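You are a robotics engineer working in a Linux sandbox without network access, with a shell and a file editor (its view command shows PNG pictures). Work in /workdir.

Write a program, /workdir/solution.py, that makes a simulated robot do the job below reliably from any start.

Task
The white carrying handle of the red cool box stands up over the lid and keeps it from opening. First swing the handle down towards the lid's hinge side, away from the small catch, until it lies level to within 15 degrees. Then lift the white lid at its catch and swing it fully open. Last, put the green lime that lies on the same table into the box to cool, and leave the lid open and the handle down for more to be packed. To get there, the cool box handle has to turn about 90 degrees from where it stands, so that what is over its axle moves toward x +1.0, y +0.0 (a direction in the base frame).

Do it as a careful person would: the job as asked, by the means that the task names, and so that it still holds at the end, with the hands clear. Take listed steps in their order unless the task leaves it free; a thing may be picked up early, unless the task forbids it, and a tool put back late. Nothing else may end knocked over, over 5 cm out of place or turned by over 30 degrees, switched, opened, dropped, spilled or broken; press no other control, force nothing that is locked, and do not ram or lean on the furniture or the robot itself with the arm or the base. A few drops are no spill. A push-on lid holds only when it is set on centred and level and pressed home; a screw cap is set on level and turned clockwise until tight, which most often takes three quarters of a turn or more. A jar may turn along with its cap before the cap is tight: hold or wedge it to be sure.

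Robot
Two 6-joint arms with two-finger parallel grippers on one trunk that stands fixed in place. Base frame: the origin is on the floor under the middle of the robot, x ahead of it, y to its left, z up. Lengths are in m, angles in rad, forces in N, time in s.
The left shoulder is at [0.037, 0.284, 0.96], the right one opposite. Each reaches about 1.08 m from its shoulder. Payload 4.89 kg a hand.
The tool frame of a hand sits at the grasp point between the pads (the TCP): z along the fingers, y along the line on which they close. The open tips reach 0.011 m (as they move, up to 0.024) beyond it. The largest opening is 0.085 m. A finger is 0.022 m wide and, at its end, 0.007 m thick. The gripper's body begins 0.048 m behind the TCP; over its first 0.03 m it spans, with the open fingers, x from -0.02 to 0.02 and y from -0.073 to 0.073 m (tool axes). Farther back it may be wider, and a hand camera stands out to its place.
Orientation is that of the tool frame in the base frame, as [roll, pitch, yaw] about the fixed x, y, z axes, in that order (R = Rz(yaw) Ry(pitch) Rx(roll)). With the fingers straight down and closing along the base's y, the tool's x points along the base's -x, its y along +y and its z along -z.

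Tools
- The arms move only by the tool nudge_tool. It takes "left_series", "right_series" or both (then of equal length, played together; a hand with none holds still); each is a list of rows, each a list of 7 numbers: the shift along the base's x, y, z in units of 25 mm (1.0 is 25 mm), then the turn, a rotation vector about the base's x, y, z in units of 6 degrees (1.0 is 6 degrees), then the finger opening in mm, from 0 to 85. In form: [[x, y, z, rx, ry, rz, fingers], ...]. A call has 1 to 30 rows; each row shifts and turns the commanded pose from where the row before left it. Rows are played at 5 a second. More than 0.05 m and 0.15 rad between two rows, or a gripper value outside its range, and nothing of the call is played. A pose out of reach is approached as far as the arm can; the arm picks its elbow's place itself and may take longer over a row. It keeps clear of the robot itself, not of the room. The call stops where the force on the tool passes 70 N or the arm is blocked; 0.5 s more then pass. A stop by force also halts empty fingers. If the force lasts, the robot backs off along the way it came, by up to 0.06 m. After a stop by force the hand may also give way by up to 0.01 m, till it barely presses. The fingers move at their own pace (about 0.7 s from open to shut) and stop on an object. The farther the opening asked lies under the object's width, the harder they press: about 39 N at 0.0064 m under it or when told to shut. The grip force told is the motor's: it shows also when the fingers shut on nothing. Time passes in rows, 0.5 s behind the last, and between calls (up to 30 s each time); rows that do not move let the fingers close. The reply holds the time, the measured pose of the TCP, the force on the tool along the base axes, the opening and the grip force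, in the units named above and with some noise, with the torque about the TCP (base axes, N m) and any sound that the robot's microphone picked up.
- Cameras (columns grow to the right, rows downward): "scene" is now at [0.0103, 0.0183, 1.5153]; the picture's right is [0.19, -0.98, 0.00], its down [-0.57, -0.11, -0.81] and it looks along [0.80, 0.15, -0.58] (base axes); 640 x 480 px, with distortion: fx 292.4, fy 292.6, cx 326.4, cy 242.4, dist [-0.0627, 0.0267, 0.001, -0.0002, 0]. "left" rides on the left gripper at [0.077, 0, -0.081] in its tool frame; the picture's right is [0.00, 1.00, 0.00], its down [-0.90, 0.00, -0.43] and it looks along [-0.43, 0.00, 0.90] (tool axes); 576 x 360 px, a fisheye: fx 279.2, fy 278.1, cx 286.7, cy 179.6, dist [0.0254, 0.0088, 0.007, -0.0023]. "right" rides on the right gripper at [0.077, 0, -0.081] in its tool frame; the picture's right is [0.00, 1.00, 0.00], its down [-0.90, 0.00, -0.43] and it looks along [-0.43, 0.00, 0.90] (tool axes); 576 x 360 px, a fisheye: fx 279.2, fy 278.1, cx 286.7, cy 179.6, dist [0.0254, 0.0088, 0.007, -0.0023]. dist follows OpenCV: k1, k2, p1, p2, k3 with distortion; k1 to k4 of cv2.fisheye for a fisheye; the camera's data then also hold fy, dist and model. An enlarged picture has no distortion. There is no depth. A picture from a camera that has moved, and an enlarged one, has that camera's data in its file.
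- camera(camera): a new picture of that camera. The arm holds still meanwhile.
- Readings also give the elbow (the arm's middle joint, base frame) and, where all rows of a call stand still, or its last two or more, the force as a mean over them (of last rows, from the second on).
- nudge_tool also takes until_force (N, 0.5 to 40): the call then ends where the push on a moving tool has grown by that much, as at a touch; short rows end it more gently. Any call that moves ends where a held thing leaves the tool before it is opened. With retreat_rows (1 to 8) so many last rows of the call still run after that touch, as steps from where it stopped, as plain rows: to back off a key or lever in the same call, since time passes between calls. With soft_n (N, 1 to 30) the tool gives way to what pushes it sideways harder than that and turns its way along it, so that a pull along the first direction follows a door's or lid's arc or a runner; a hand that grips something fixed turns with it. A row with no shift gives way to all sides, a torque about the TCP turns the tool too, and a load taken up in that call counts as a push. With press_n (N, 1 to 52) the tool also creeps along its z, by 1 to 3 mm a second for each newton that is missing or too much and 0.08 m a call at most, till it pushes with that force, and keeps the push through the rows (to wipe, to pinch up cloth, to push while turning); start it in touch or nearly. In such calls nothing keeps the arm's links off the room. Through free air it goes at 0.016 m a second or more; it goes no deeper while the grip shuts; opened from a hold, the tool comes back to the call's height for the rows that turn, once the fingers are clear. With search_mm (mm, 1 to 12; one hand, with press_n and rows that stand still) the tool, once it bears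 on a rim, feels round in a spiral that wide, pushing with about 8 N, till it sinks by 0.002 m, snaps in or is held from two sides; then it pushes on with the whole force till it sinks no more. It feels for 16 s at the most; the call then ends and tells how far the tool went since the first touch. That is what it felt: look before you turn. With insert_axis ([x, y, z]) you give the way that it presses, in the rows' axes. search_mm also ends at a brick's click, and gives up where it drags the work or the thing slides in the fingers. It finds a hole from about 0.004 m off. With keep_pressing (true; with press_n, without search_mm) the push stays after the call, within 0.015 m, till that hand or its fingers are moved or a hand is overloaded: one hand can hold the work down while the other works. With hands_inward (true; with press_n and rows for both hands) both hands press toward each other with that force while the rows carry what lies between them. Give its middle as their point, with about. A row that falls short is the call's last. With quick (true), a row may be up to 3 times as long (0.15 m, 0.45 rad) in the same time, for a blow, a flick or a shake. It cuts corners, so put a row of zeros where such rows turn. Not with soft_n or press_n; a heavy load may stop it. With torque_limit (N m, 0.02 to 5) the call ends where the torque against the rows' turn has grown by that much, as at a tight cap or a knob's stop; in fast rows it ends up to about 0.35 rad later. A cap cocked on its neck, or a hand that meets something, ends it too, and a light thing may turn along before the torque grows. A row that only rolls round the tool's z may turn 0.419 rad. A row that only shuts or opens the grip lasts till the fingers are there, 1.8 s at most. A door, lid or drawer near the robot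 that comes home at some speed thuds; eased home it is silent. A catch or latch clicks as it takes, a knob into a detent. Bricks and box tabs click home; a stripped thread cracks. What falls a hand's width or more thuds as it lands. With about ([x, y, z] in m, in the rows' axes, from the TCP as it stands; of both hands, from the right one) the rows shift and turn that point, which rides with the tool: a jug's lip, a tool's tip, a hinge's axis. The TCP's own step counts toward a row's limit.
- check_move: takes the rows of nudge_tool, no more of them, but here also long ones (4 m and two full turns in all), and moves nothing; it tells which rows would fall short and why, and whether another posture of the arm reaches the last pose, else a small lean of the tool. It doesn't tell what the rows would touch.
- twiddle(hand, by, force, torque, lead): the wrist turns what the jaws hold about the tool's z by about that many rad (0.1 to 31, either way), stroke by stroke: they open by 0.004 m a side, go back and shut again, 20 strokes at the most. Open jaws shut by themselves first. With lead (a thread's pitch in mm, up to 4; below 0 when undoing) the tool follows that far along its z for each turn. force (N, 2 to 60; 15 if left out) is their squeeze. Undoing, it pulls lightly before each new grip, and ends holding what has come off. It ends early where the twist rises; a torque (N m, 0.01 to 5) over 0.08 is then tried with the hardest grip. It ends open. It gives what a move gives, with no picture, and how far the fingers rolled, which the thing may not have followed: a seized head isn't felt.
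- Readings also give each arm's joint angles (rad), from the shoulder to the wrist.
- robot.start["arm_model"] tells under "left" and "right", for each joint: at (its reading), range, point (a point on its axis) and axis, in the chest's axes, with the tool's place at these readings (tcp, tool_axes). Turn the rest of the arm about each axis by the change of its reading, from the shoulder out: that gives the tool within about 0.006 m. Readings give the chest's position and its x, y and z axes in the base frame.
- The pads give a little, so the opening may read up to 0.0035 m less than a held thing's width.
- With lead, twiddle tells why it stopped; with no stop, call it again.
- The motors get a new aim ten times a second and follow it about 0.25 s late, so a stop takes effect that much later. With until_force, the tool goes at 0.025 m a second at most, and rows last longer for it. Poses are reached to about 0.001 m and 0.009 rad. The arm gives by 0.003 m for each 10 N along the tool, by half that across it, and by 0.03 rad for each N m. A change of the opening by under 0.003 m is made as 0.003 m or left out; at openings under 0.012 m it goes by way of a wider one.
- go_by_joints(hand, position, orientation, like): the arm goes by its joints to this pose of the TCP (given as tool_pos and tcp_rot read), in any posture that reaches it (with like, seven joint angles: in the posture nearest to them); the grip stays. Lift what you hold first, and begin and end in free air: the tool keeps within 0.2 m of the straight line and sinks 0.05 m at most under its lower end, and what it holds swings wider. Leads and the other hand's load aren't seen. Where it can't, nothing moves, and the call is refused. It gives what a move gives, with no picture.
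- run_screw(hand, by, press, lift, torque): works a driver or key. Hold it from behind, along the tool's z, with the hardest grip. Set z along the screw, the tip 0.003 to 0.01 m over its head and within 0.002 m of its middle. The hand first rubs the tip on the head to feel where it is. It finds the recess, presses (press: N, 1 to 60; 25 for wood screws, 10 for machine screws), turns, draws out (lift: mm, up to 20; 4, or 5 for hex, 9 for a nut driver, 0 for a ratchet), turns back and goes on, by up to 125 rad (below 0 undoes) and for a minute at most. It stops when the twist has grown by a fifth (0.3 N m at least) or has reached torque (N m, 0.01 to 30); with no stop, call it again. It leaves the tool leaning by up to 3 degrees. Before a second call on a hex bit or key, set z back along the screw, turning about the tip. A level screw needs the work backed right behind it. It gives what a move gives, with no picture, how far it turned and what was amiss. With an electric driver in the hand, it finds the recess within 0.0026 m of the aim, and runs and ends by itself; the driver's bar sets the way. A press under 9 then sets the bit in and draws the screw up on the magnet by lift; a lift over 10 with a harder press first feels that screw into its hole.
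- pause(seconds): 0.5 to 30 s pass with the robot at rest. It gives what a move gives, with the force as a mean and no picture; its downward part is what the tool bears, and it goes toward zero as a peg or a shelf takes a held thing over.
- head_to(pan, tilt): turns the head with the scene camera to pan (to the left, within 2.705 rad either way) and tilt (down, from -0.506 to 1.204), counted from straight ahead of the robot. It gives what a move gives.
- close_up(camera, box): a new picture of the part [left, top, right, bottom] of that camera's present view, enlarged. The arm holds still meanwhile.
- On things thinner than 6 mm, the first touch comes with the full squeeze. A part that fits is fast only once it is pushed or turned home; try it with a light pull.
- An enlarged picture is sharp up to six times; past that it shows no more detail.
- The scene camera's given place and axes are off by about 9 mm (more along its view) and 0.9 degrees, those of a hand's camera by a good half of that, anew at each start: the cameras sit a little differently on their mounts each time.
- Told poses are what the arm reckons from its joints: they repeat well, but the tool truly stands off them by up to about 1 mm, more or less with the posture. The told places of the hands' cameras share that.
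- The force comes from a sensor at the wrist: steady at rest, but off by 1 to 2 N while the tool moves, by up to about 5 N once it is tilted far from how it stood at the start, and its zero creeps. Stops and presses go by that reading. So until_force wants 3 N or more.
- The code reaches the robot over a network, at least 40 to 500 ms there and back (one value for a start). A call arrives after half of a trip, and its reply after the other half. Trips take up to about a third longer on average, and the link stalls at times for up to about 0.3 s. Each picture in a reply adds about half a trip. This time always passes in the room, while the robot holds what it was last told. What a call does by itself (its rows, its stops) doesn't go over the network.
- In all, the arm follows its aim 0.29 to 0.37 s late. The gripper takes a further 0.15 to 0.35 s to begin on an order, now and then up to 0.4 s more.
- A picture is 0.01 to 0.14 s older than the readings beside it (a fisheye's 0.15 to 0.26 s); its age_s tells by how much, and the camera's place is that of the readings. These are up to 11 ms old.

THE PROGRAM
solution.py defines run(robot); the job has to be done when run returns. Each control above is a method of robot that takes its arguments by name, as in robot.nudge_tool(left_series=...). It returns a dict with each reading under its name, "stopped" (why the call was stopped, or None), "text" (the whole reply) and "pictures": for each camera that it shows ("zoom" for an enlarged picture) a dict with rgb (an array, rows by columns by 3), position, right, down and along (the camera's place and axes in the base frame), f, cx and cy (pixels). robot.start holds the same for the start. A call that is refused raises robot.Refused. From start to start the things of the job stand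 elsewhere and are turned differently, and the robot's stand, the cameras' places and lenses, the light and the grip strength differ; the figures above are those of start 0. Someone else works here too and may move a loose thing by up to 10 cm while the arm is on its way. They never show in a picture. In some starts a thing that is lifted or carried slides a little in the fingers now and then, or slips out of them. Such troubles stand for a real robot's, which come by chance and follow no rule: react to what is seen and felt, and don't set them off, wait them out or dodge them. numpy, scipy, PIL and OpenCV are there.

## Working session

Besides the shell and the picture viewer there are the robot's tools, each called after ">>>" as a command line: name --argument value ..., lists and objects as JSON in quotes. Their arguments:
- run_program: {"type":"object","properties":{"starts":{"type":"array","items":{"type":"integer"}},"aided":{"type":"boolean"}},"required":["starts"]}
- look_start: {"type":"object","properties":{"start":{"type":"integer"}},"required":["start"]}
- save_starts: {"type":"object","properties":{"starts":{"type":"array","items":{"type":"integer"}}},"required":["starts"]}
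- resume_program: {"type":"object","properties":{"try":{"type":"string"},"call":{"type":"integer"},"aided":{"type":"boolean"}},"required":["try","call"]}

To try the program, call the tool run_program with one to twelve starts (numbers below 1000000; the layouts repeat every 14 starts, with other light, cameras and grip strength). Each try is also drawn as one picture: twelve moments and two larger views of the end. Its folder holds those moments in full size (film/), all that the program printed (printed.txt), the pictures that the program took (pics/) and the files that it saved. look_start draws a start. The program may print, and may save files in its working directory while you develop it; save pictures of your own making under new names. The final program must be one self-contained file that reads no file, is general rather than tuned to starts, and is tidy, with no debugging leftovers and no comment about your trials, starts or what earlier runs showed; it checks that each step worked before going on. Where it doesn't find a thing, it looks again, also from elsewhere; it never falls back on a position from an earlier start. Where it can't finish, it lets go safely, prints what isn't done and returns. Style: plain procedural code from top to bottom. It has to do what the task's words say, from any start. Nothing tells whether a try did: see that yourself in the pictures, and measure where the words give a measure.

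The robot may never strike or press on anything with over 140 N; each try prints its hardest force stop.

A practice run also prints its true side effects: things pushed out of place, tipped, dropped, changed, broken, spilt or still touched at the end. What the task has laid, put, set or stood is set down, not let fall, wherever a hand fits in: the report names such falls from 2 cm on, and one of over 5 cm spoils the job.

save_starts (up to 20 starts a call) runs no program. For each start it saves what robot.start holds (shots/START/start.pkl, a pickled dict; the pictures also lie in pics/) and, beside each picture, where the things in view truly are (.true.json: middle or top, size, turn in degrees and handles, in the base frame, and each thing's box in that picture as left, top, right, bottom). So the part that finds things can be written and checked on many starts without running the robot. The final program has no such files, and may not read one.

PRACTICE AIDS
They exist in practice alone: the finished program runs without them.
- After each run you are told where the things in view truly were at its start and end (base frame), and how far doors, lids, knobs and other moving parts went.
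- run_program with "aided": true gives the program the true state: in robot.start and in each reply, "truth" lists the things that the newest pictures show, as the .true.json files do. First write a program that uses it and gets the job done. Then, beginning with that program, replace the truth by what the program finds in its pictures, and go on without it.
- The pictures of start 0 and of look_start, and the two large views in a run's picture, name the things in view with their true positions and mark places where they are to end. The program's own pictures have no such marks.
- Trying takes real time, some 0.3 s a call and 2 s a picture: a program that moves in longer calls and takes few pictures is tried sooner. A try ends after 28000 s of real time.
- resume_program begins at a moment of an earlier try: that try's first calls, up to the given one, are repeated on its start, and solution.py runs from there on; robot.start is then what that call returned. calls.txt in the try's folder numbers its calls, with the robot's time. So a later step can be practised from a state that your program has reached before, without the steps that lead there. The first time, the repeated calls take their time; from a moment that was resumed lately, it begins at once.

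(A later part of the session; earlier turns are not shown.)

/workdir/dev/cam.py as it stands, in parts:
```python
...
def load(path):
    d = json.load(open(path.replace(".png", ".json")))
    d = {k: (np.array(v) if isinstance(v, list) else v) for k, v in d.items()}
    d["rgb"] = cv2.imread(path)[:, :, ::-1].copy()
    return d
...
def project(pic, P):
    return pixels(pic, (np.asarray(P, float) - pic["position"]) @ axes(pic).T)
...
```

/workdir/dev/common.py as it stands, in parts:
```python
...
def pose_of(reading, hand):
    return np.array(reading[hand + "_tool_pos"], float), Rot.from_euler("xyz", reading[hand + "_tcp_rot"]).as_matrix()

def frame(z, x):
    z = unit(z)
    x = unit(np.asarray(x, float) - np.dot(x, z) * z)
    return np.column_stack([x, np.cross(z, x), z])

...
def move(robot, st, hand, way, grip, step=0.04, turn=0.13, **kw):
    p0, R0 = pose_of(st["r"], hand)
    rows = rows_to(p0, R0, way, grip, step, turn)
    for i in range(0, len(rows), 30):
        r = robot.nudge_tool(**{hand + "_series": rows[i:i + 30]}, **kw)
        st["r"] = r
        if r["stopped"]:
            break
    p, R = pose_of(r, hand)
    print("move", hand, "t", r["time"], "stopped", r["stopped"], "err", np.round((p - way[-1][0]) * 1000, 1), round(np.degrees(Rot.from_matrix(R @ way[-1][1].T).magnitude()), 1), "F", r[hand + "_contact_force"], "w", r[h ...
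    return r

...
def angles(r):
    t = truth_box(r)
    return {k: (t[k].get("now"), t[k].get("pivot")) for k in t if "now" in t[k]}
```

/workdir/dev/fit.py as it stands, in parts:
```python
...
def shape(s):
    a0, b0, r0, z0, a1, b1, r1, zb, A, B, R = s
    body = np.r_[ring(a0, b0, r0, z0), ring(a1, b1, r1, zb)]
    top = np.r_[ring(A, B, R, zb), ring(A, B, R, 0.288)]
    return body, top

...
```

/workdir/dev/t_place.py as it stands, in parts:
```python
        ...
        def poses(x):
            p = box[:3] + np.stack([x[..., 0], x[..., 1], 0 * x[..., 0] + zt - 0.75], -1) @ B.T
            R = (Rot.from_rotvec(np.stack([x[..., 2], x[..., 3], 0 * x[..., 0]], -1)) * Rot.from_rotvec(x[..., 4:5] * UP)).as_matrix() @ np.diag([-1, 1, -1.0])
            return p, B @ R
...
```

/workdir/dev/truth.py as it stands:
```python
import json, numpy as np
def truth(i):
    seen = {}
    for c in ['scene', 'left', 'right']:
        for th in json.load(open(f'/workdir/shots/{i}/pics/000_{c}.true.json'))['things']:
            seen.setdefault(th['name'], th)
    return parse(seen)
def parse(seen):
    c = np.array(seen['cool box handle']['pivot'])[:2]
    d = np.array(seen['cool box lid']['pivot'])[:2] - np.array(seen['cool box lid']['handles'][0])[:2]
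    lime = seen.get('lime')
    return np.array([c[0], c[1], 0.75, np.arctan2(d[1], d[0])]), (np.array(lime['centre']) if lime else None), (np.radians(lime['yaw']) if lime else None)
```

```bash
cd /workdir/dev && cat > p1_model.py <<'EOF'
"""Swing the cool box's handle down, open its lid by the catch and set the lime into the box.

The box's frame has its origin on the table under the box's middle, x from the catch to the
hinge, y along the hinge and z up. A box pose is [x, y, table height, yaw] in the base frame.
"""
import itertools

import cv2
import numpy as np
from scipy.optimize import least_squares
from scipy.spatial.transform import Rotation

X, Y, Z = np.eye(3)
DEG = np.pi / 180
HANDS = ("left", "right")
CAMERAS = ("scene", "left", "right")

# The left arm (the right one is its mirror image), in m and rad.
SHOULDER = np.array([0.06, 0.42, 0.96])
UPPER_ARM, FOREARM, SIDE_STEP, WRIST_LINK, HAND_LENGTH = 0.425, 0.392, 0.134, 0.1, 0.242
JOINT_LOW = np.array([-2.9, -1.6, 0.25, -1.1, 0.25, -3.0])
JOINT_HIGH = np.array([2.9, 1.9, 2.83, 4.73, 2.88, 3.0])
REST = np.array([-0.3, -0.3, 1.3, 1.0, 1.57, -0.3])
HAND_CAMERA = np.array([0.077, 0.0, -0.081])
HAND_CAMERA_AXES = np.array([[0.0, 1.0, 0.0], [-0.9, 0.0, -0.436], [-0.436, 0.0, 0.9]])
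FINGER_HALF, FINGER_THICK = 0.011, 0.007
MOUNT_ERROR = np.array([0.004, 0.004, 0.008] + [0.009] * 3 + ([0.003] * 3 + [0.005] * 3) * 2)

# The cool box and the lime.
HALF_DEPTH, HALF_LENGTH, BAND, RIM, FLOOR = 0.128, 0.185, 0.249, 0.288, 0.036
HINGE = np.array([0.130, 0.0, 0.289])
LID_THICK, LID_OPEN = 0.072, 105 * DEG
CATCH_OUT, CATCH_THICK = 0.014, 0.011
AXLE = np.array([0.0, 0.0, 0.238])
BAR_RADIUS, BAR_HALF_WIDTH, BAR_HALF_THICK, LEG_SIDE, HANDLE_DOWN = 0.185, 0.012, 0.005, 0.198, 96 * DEG
LIME_RADIUS = 0.0235


# ---------------------------------------------------------------- geometry

def dot(a, b):
    return np.sum(a * b, -1)


def unit(v):
    return v / np.maximum(np.linalg.norm(v, axis=-1, keepdims=True), 1e-9)


def turn(axis, angle):
    """Rotation matrices about an axis, for an angle or an array of angles."""
    vectors = np.multiply.outer(angle, axis)
    return Rotation.from_rotvec(vectors.reshape(-1, 3)).as_matrix().reshape(*vectors.shape[:-1], 3, 3)


def apply(frame, vector):
    return (frame @ np.asarray(vector, float)[..., None])[..., 0]


def frame_of(z, x):
    """The tool frame with this z and with its x as near as can be to the given one."""
    z = unit(z)
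    x = unit(x - dot(x, z)[..., None] * z)
    return np.stack([x, np.cross(z, x), z], -1)


def to_base(box, points):
    return box[:3] + np.asarray(points, float) @ turn(Z, box[3]).T


def to_box(box, points):
    return (points - box[:3]) @ turn(Z, box[3])


def swung_back(points, pivot, angle):
    """Points of the box's frame as seen from a part that has swung about a pivot."""
    x, y, z = np.moveaxis(points - pivot, -1, 0)
    c, s = np.cos(angle), np.sin(angle)
    return c * x - s * z, y, s * x + c * z


def corner_distance(a, b):
    return np.hypot(np.maximum(a, 0), np.maximum(b, 0)) + np.minimum(np.maximum(a, b), 0)


def oblong_distance(x, y, half_x, half_y, radius):
    return corner_distance(np.abs(x) - half_x + radius, np.abs(y) - half_y + radius) - radius


def box_distance(box, points, lid, handle):
    """Distance from points to the walls, the lid and the handle."""
    points = to_box(box, points)
    x, y, z = np.moveaxis(points, -1, 0)
    hollow = oblong_distance(x, y, 0.106, 0.161, 0.02) + 0.05 * np.maximum(RIM - z, 0)
    walls = corner_distance(np.maximum(oblong_distance(x, y, HALF_DEPTH, HALF_LENGTH, 0.03), -hollow), z - RIM)
    x, y, z = swung_back(points, HINGE, lid)
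    cover = corner_distance(oblong_distance(x + HINGE[0], y, HALF_DEPTH, HALF_LENGTH, 0.03), np.maximum(-z, z - LID_THICK))
    x, y, z = swung_back(points, AXLE, handle)
    bow = np.abs(oblong_distance(z, y, BAR_RADIUS, LEG_SIDE, 0.03)) - BAR_HALF_THICK
    strap = corner_distance(np.maximum(bow, -z - BAR_HALF_WIDTH), np.abs(x) - BAR_HALF_WIDTH)
    return np.minimum(np.minimum(walls, cover), strap)


# ---------------------------------------------------------------- the arms

def mirror(hand):
    return np.array([1.0, 1.0 if hand == "left" else -1.0, 1.0])


def joints_for(hand, point, frame):
    """Joint angles, elbow up, for tool poses. Out of reach, the elbow's angle comes out as zero."""
    x, z = frame[..., 0] * mirror(hand), frame[..., 2] * mirror(hand)
    wrist = point * mirror(hand) - HAND_LENGTH * z - SHOULDER
    away = np.maximum(np.hypot(wrist[..., 0], wrist[..., 1]), SIDE_STEP)
    heading = np.arctan2(wrist[..., 1], wrist[..., 0]) + np.arcsin(SIDE_STEP / away)
    out = np.stack([np.cos(heading), np.sin(heading), np.zeros_like(heading)], -1)
    side = np.cross(Z, out)
    link = unit(np.cross(z, side))
    far, high = dot(wrist - WRIST_LINK * link, out), dot(wrist - WRIST_LINK * link, Z)
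    elbow = np.arccos(np.clip((far**2 + high**2 - UPPER_ARM**2 - FOREARM**2) / (2 * UPPER_ARM * FOREARM), -1, 1))
    shoulder = np.arctan2(far, high) - np.arctan2(FOREARM * np.sin(elbow), UPPER_ARM + FOREARM * np.cos(elbow))
    bend = (shoulder + elbow + np.arctan2(link[..., 2], dot(link, out)) + 1.3) % (2 * np.pi) - 1.3
    swing = np.arccos(np.clip(-dot(z, side), -1, 1))
    roll = np.arctan2(dot(np.cross(link, x), z), -dot(link, x))
    return np.stack([-heading, shoulder, elbow, bend, swing, roll], -1)


def tip_length(opening):
    return 0.024 - 0.013 * (opening / 0.085) ** 2.6


def arm_at(hand, joints, opening=0.085):
    """The tool's pose and balls (centres, radii) that cover the arm; the last two are the fingertips."""
    heading, shoulder, elbow, bend, swing, roll = np.moveaxis(joints[..., None], -2, 0)
    out = np.cos(heading) * X - np.sin(heading) * Y
    side = np.cross(Z, out)
    middle = SHOULDER + UPPER_ARM * (np.sin(shoulder) * out + np.cos(shoulder) * Z)
    end = middle + FOREARM * (np.sin(shoulder + elbow) * out + np.cos(shoulder + elbow) * Z) - 0.007 * side
    link = np.cos(shoulder + elbow - bend) * out - np.sin(shoulder + elbow - bend) * Z
    knee = end - (SIDE_STEP - 0.007) * side
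    wrist = knee + WRIST_LINK * link
    z = -np.cos(swing) * side - np.sin(swing) * np.cross(link, side)
    x = -np.cos(roll) * link + np.sin(roll) * np.cross(z, link)
    y = np.cross(z, x)
    tool = wrist + HAND_LENGTH * z
    bones = [(SHOULDER - 0.138 * side, middle - 0.138 * side, 0.056, 7), (middle - 0.07 * side, middle, 0.058, 2),
             (middle, end, 0.04, 16), (end + 0.02 * side, knee, 0.04, 8), (knee - 0.01 * link, wrist, 0.04, 6),
             (wrist - 0.02 * z, tool - 0.105 * z, 0.04, 8)]
    balls = [(a + t * (b - a), radius) for a, b, radius, count in bones for t in np.linspace(0, 1, count)]
    balls += [(tool + a * x + b * z, radius) for a, b, radius in
              ((0.092, -0.099, 0.027), (0.06, -0.112, 0.014), (-0.04, -0.09, 0.022), (-0.04, -0.11, 0.022), (0, -0.07, 0.026))]
    for a, b, radius in ((0.056, -0.075, 0.018), (opening / 2 + 0.014, -0.032, 0.017), (opening / 2 + 0.002, 0.006, 0.012)):
        balls += [(tool + sign * a * y + b * z, radius) for sign in (-1, 1)]
    centres = np.stack([ball[0] for ball in balls], -2) * mirror(hand)
    return tool * mirror(hand), frame_of(z * mirror(hand), x * mirror(hand)), centres, np.array([ball[1] for ball in balls])


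def joints_now(job, hand):
    return np.delete(job["reading"][hand + "_joint angles"], 2)


def pose_now(job, hand):
    reading = job["reading"]
    return np.array(reading[hand + "_tool_pos"]), Rotation.from_euler("xyz", reading[hand + "_tcp_rot"]).as_matrix()


def other(hand):
    return HANDS[hand == "left"]


def gap_between(centres, radii, more_centres, more_radii):
    squares = dot(centres, centres)[..., :, None] + dot(more_centres, more_centres)[..., None, :]
    squares = squares - 2 * centres @ np.swapaxes(more_centres, -1, -2)
    return np.min(np.sqrt(np.maximum(squares, 0)) - radii[:, None] - more_radii, (-1, -2))


def room(job, hand, joints, opening=0.085, tips=True, lid=None, handle=None):
    """How far an arm stays from the box, the table and the robot. Negative past a joint's limit."""
    _, _, centres, radii = arm_at(hand, joints, opening)
    if not tips:
        centres, radii = centres[..., :-2, :], radii[:-2]
    lid, handle = job["lid"] if lid is None else lid, job["handle"] if handle is None else handle
    _, _, more_centres, more_radii = arm_at(other(hand), joints_now(job, other(hand)))
    neck = np.linspace([-0.093, 0, 0.8], [-0.06, 0, 1.5], 12)
    body = np.r_[more_centres[::3], neck, [[0, 0, 1.52]]], np.r_[more_radii[::3] + 0.03, np.full(12, 0.05), 0.11]
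    gaps = [np.min(box_distance(job["state"][:4], centres, lid, handle) - radii, -1),
            np.min(centres[..., :47, 2] - radii[:47], -1) - job["state"][2] - 0.08,
            gap_between(centres[..., 3::2, :], radii[3::2], *body),
            gap_between(centres[..., 42:, :], radii[42:], centres[..., :25:2, :], radii[:25:2]),
            gap_between(centres[..., 25:42:2, :], radii[25:42:2], centres[..., :4, :], radii[:4])]
    limit = np.minimum(joints - JOINT_LOW, JOINT_HIGH - joints).min(-1)
    return np.where(limit < 0, limit - 0.1, np.min(gaps, 0))


def room_along(job, hand, joints, **how):
    """The room at each pose of paths (last axis but one); a jump of a joint counts as no room."""
    jump = np.abs(np.diff(joints, axis=-2, prepend=joints[..., :1, :])).max(-1) > 0.8
    return np.where(jump, -1, room(job, hand, joints, **how))
EOF
cat > p3_plans.py <<'EOF'


# ---------------------------------------------------------------- the handle

def handle_path(along, finger, twist, last_twist, tilt):
    """Tool poses in the box's frame, with the handle's angle at each.

    The open hand leans, so that one finger is low and one is high, and comes down astride the bar.
    The high finger tips the bar onto the low one and swings across it. The low finger then lowers
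    the bar, which leaves nothing between the bar and the lid's corner.
    """
    #        bar   twist  depth   behind the bar
    steps = [(0.0, 1.0, -0.045, 0.010), (0.0, 1.0, 0.041, 0.010), (6.0, 1.0, 0.041, 0.006), (13.0, 1.0, 0.038, 0.0),
             (17.0, 1.0, 0.017, 0.0), (19.0, 0.5, 0.015, 0.0)]
    steps += [(bar, 0.0, np.interp(bar, [45, 75], [0.014, 0.022]), 0.0) for bar in np.linspace(22, 97, 13)]
    steps += [(97.0, 0.0, 0.022, 0.012), (97.0, 0.0, -0.04, 0.012)]
    bar, twisted, depth, behind = np.array(steps).T
    bar = bar * DEG
    lean = turn(Y, tilt * np.clip((bar / DEG - 35) / 62, 0, 1))
    frames = lean @ turn(Z, last_twist + twisted * (twist - last_twist)) @ frame_of(-Z, X) @ turn(X, finger * 21 * DEG)
    corner = AXLE + along * Y + apply(turn(Y, bar), [BAR_HALF_WIDTH, 0, BAR_RADIUS + BAR_HALF_THICK])
    spread = FINGER_HALF * np.abs(dot(frames[..., 0], lean[..., 0])) + FINGER_THICK / 2 * np.abs(dot(frames[..., 1], lean[..., 0]))
    tip = corner + (behind + spread)[:, None] * lean[..., 0] - depth[:, None] * lean[..., 2]
    points = tip - apply(frames, [0, finger * (0.085 + FINGER_THICK) / 2, tip_length(0.085)])
    return points, frames, np.minimum(bar, HANDLE_DOWN)


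def handle_plans(job):
    """Ways to lower the handle that are in reach and clear of everything, the best first."""
    box, plans = job["state"][:4], []
    for hand, along, finger, last, tilt in itertools.product(
            HANDS, (0.0, -0.05, 0.05, -0.1, 0.1), (-1, 1), (0, -12, 12), (32, 24, 16, 8, 0)):
        points, frames, bar = handle_path(along, finger, finger * 48 * DEG, last * DEG, tilt * DEG)
        points, frames = to_base(box, points), turn(Z, box[3]) @ frames
        joints = joints_for(hand, points, frames)
        if joints[:, 2].min() > JOINT_LOW[2]:
            gap = room_along(job, hand, joints, tips=False, handle=AWAY).min()
            if gap > 0.008:
                merit = tilt + 500 * min(gap, 0.025) - 60 * abs(along) - 0.2 * abs(last) + 10 * min(joints[:, 2].min(), 0.7)
                plans.append((merit, hand, points, frames, (along, finger, last, tilt, gap)))
    return [plan[1:] for plan in sorted(plans, key=lambda plan: -plan[0])]


# ---------------------------------------------------------------- the lid

def fork_pose(camera_side, yaw, pitch, opening, corner):
    """Tool poses in the box's frame for fingers one above the other, by the upper tip's leading corner."""
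    frames = turn(Y, pitch) @ turn(Z, yaw) @ frame_of(X, camera_side * Y)
    edge = -camera_side * np.sign(yaw) * FINGER_HALF
    reach = np.stack(np.broadcast_arrays(edge, camera_side * opening / 2, tip_length(opening)), -1)
    return corner - apply(frames, reach), frames


def lid_path(camera_side, yaw, first_pitch, last_pitch, last_angle):
    """Tool poses in the box's frame, openings and the lid's angles, for a swing with the catch between the fingers.

    The lower finger lifts the catch; past the balance the upper one holds it back.
    """
    lid = np.linspace(0, last_angle, 23)
    pitch = first_pitch + (last_pitch - first_pitch) * lid / LID_OPEN
    lag = lid - pitch
    opening = np.interp(lag, [0, 55 * DEG], [0.022, 0.046])
    out = 0.002 + FINGER_THICK * np.maximum(-np.sin(lag), 0)
    up = CATCH_THICK + (CATCH_OUT - out) * np.tan(np.clip(lag, 0, 60 * DEG)) + 0.004
    corner = HINGE + apply(turn(Y, lid), np.c_[-HINGE[0] - HALF_DEPTH - out, np.zeros_like(lid), up])
    return *fork_pose(camera_side, yaw, pitch, opening, corner), opening, lid


def lid_plans(job):
    """Ways to open the lid that are in reach and clear of everything, the best first."""
    box, plans = job["state"][:4], []
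    for hand, side, yaw, first, last in itertools.product(
            HANDS, (-1, 1), (0, -15, 15, -30, 30, -45, 45), (2, 8, 14), (70, 60, 50, 40, 30)):
        for end in (106, 100, 95, 90, 85):
            points, frames, opening, lid = lid_path(side, yaw * DEG, first * DEG, last * DEG, end * DEG)
            points = np.r_[points[:1] - 0.05 * frames[0, :, 2], points, points[-1:] - 0.04 * frames[-1, :, 2]]
            joints = joints_for(hand, to_base(box, points), turn(Z, box[3]) @ np.r_[frames[:1], frames, frames[-1:]])
            if joints[:, 2].min() > JOINT_LOW[2]:
                gap = room_along(job, hand, joints, opening=0.045, tips=False, lid=np.r_[0, lid, lid[-1]][:, None]).min()
                if gap > 0.008:
                    merit = 2 * end + 0.5 * min(last, 60) - 0.3 * abs(yaw) - first + 500 * min(gap, 0.02) + 10 * min(joints[:, 2].min(), 0.7)
                    plans.append((merit, hand, (side, yaw * DEG, first * DEG, last * DEG, end * DEG), gap))
                break
    return [plan[1:] for plan in sorted(plans, key=lambda plan: -plan[0])]
AWAY = np.pi
EOF
cat > t_plans.py <<'EOF'
exec(open('p1_model.py').read()); exec(open('p3_plans.py').read())
from truth import truth
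import time
np.set_printoptions(precision=3, suppress=True, linewidth=200)
print(arm_at('left', REST)[0], len(arm_at('left', REST)[3]))
p, f, b = handle_path(0, 1, 48 * DEG, 0, 0.3)
for k in (1, 3, 4, 5, 6): print([p[k] + apply(f[k], [0, s * 0.046, 0.011]) for s in (1, -1)])
p, f, o, l = lid_path(1, 0.3, 0.1, 1.0, 1.85); print(p[0], f[0])
for i in range(14):
    box = truth(i)[0]
    job = {"state": box, "lid": 0, "handle": 0, "reading": {h + "_joint angles": np.insert(REST, 2, 0) for h in HANDS}}
    t = time.time(); P = handle_plans(job); t1 = time.time() - t
    job["handle"] = HANDLE_DOWN
    t = time.time(); L = lid_plans(job); t2 = time.time() - t
    print(i, len(P), P and (P[0][0], np.array(P[0][3])), '%.1f' % t1, len(L), L and (L[0][0], L[0][1][0], np.degrees(L[0][1][1:]), round(L[0][2], 3)), '%.1f' % t2)
EOF
python3 t_plans.py
```

```text
[0.39  0.382 1.336] 58
[array([0.032, 0.   , 0.387]), array([-0.032,  0.057,  0.42 ])]
[array([0.064, 0.   , 0.382]), array([0.   , 0.057, 0.415])]
[array([0.077, 0.   , 0.399]), array([0.013, 0.057, 0.432])]
[array([0.085, 0.   , 0.399]), array([0.05 , 0.078, 0.432])]
[array([0.093, 0.   , 0.396]), array([0.093, 0.086, 0.429])]
[-0.157  0.004  0.296] [[-0.294  0.1    0.951]
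 [ 0.955  0.     0.296]
 [ 0.03   0.995 -0.095]]
0 27 ('left', array([  0.   ,  -1.   , -12.   ,  16.   ,   0.024])) 0.2 92 ('left', -1, array([  0.,   2.,  60., 106.]), np.float64(0.023)) 0.8
1 40 ('left', array([ 0.05,  1.  ,  0.  , 24.  ,  0.02])) 0.3 109 ('left', -1, array([-15.,   2.,  70., 106.]), np.float64(0.025)) 0.8
2 9 ('left', array([0.05 , 1.   , 0.   , 8.   , 0.016])) 0.2 135 ('left', -1, array([-15.,   2.,  60., 106.]), np.float64(0.034)) 0.8
3 32 ('left', array([  0.   ,  -1.   , -12.   ,  16.   ,   0.024])) 0.3 56 ('right', 1, array([ 30.,   2.,  60., 106.]), np.float64(0.029)) 0.7
4 147 ('left', array([ 0.  , -1.  ,  0.  , 32.  ,  0.02])) 0.3 57 ('left', 1, array([-15.,   8.,  70., 106.]), np.float64(0.016)) 0.8
5 18 ('left', array([  0.   ,  -1.   , -12.   ,   8.   ,   0.016])) 0.2 91 ('left', -1, array([  0.,   2.,  60., 106.]), np.float64(0.011)) 0.8
6 16 ('left', array([ 0.1 ,  1.  ,  0.  , 16.  ,  0.02])) 0.2 129 ('left', -1, array([-15.,   2.,  60., 106.]), np.float64(0.034)) 0.8
7 17 ('left', array([0.05 , 1.   , 0.   , 8.   , 0.016])) 0.2 146 ('left', -1, array([-15.,   2.,  60., 106.]), np.float64(0.035)) 0.8
8 15 ('left', array([ 0.1 ,  1.  ,  0.  , 16.  ,  0.02])) 0.2 111 ('left', -1, array([-15.,   2.,  60., 106.]), np.float64(0.035)) 0.8
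9 25 ('left', array([  0.   ,  -1.   , -12.   ,  16.   ,   0.024])) 0.2 91 ('left', -1, array([  0.,   8.,  60., 106.]), np.float64(0.017)) 0.8
10 36 ('left', array([ 0.05,  1.  ,  0.  , 24.  ,  0.02])) 0.3 85 ('left', -1, array([  0.,   8.,  60., 106.]), np.float64(0.015)) 0.8
11 47 ('left', array([ 0.05, -1.  ,  0.  , 24.  ,  0.02])) 0.3 15 ('right', 1, array([ 45.,   2.,  70., 106.]), np.float64(0.013)) 0.7
12 36 ('left', array([ 0.05,  1.  ,  0.  , 24.  ,  0.02])) 0.2 58 ('left', -1, array([-15.,   2.,  70., 106.]), np.float64(0.018)) 0.8
13 62 ('right', array([-0.1 , -1.  ,  0.  , 32.  ,  0.02])) 0.3 87 ('left', -1, array([  0.,   2.,  60., 106.]), np.float64(0.017)) 0.7
```

```bash
cd /workdir && cat runs/004_start0/pics/051_zoom.json; echo; cat runs/004_start0/pics/053_right.json; echo; cd dev; cat > t_lime.py <<'EOF'
import pickle, os, cv2, numpy as np
from cam import *; from truth import *
ids = sorted(int(x) for x in os.listdir('../shots'))
T=[]
for i in ids:
    s = pickle.load(open(f'../shots/{i}/start.pkl', 'rb')); lime = truth(i)[1]
    o=[]
    for c in ('scene','right'):
        pic = s['pictures'][c]; px = project(pic, lime)
        hsv = cv2.cvtColor(cv2.GaussianBlur(pic['rgb'],(0,0),1.0), cv2.COLOR_RGB2HSV).astype(int)
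        x,y = np.round(px).astype(int); w = hsv[y-14:y+15, x-14:x+15]
        m = (w[...,1]>130)&(w[...,0]>20)&(w[...,0]<55)
        if m.sum()>5: o.append((m.sum(), np.percentile(w[m],[5,50,95],axis=0).T.astype(int).tolist()))
    if i%3==0: print(i,*o)
    if i in (0,3,9,11,12,23):
        pic=s['pictures']['scene']; hsv = cv2.cvtColor(cv2.GaussianBlur(pic['rgb'],(0,0),1.0), cv2.COLOR_RGB2HSV)
        im=pic['rgb'].copy(); m=(hsv[...,1]>130)&(hsv[...,0]>24)&(hsv[...,0]<48)&(hsv[...,2]>60); im[m]=(255,0,255); T.append(im[130:400,260:640])
cv2.imwrite('../pics/m.png', np.vstack([np.hstack(T[:3]),np.hstack(T[3:])])[:,:,::-1])
print({tuple(np.round((s['pictures'][h]['position']-s[h+'_tool_pos']),3))+(s['pictures'][h]['f'],) for h in ('left',) for s in [pickle.load(open(f'../shots/{i}/start.pkl', 'rb')) for i in ids[:8]]})
EOF
python3 t_lime.py | sed 's/np.int64//g; s/np.float64//g'
```

```text
{"position": [0.4686, -0.2366, 1.0504], "right": [-0.9998, 0.0158, -0.0066], "down": [-0.0089, -0.1454, 0.9893], "along": [0.0147, 0.9893, 0.1455], "f": 954.3, "cx": 282.9, "cy": 395.7, "age_s": 0.206}
{"position": [0.4686, -0.2366, 1.0504], "right": [-0.9998, 0.0157, -0.0067], "down": [-0.009, -0.1454, 0.9893], "along": [0.0147, 0.9893, 0.1455], "f": 279.2, "cx": 286.7, "cy": 179.6, "fy": 278.1, "dist": [0.0254, 0.0088, 0.007, -0.0023], "model": "fisheye", "age_s": 0.199}
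0 ((225), [[35, 37, 39], [136, 163, 190], [89, 161, 199]]) ((224), [[35, 37, 39], [136, 164, 184], [137, 186, 219]])
3 ((226), [[34, 37, 39], [138, 163, 194], [78, 146, 172]]) ((253), [[36, 39, 41], [134, 160, 183], [127, 191, 213]])
6 ((357), [[32, 35, 37], [139, 172, 202], [94, 180, 221]]) ((273), [[34, 37, 39], [136, 172, 194], [130, 199, 236]])
9 ((403), [[26, 31, 34], [135, 171, 203], [77, 169, 198]]) ((317), [[34, 36, 39], [136, 165, 189], [117, 182, 204]])
12 ((168), [[33, 35, 38], [137, 160, 179], [94, 156, 185]]) ((211), [[34, 37, 39], [135, 155, 176], [138, 186, 209]])
15 ((141), [[33, 36, 37], [135, 160, 186], [105, 190, 238]]) ((228), [[29, 34, 36], [134, 163, 185], [124, 182, 218]])
18 ((157), [[35, 38, 40], [138, 159, 183], [131, 203, 241]]) ((211), [[35, 38, 40], [137, 168, 185], [148, 207, 240]])
21 ((275), [[33, 35, 37], [136, 165, 200], [92, 167, 202]]) ((263), [[32, 35, 38], [137, 172, 193], [101, 151, 178]])
24 ((389), [[33, 36, 38], [136, 172, 199], [84, 157, 188]]) ((503), [[33, 36, 39], [137, 166, 190], [191, 234, 253]])
27 ((204), [[35, 37, 39], [136, 162, 186], [116, 178, 201]]) ((310), [[33, 35, 38], [134, 161, 185], [110, 182, 202]])
33 ((264), [[35, 38, 40], [139, 166, 202], [99, 169, 201]]) ((294), [[36, 39, 40], [137, 169, 195], [106, 155, 189]])
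39 ((188), [[36, 38, 40], [135, 157, 182], [116, 175, 204]]) ((221), [[37, 38, 41], [134, 152, 173], [149, 185, 211]])
60 ((183), [[37, 40, 41], [133, 154, 179], [126, 183, 220]]) ((182), [[35, 38, 40], [137, 158, 179], [135, 167, 195]])
{((-0.077), (-0.0), (0.082), 279.2)}
```

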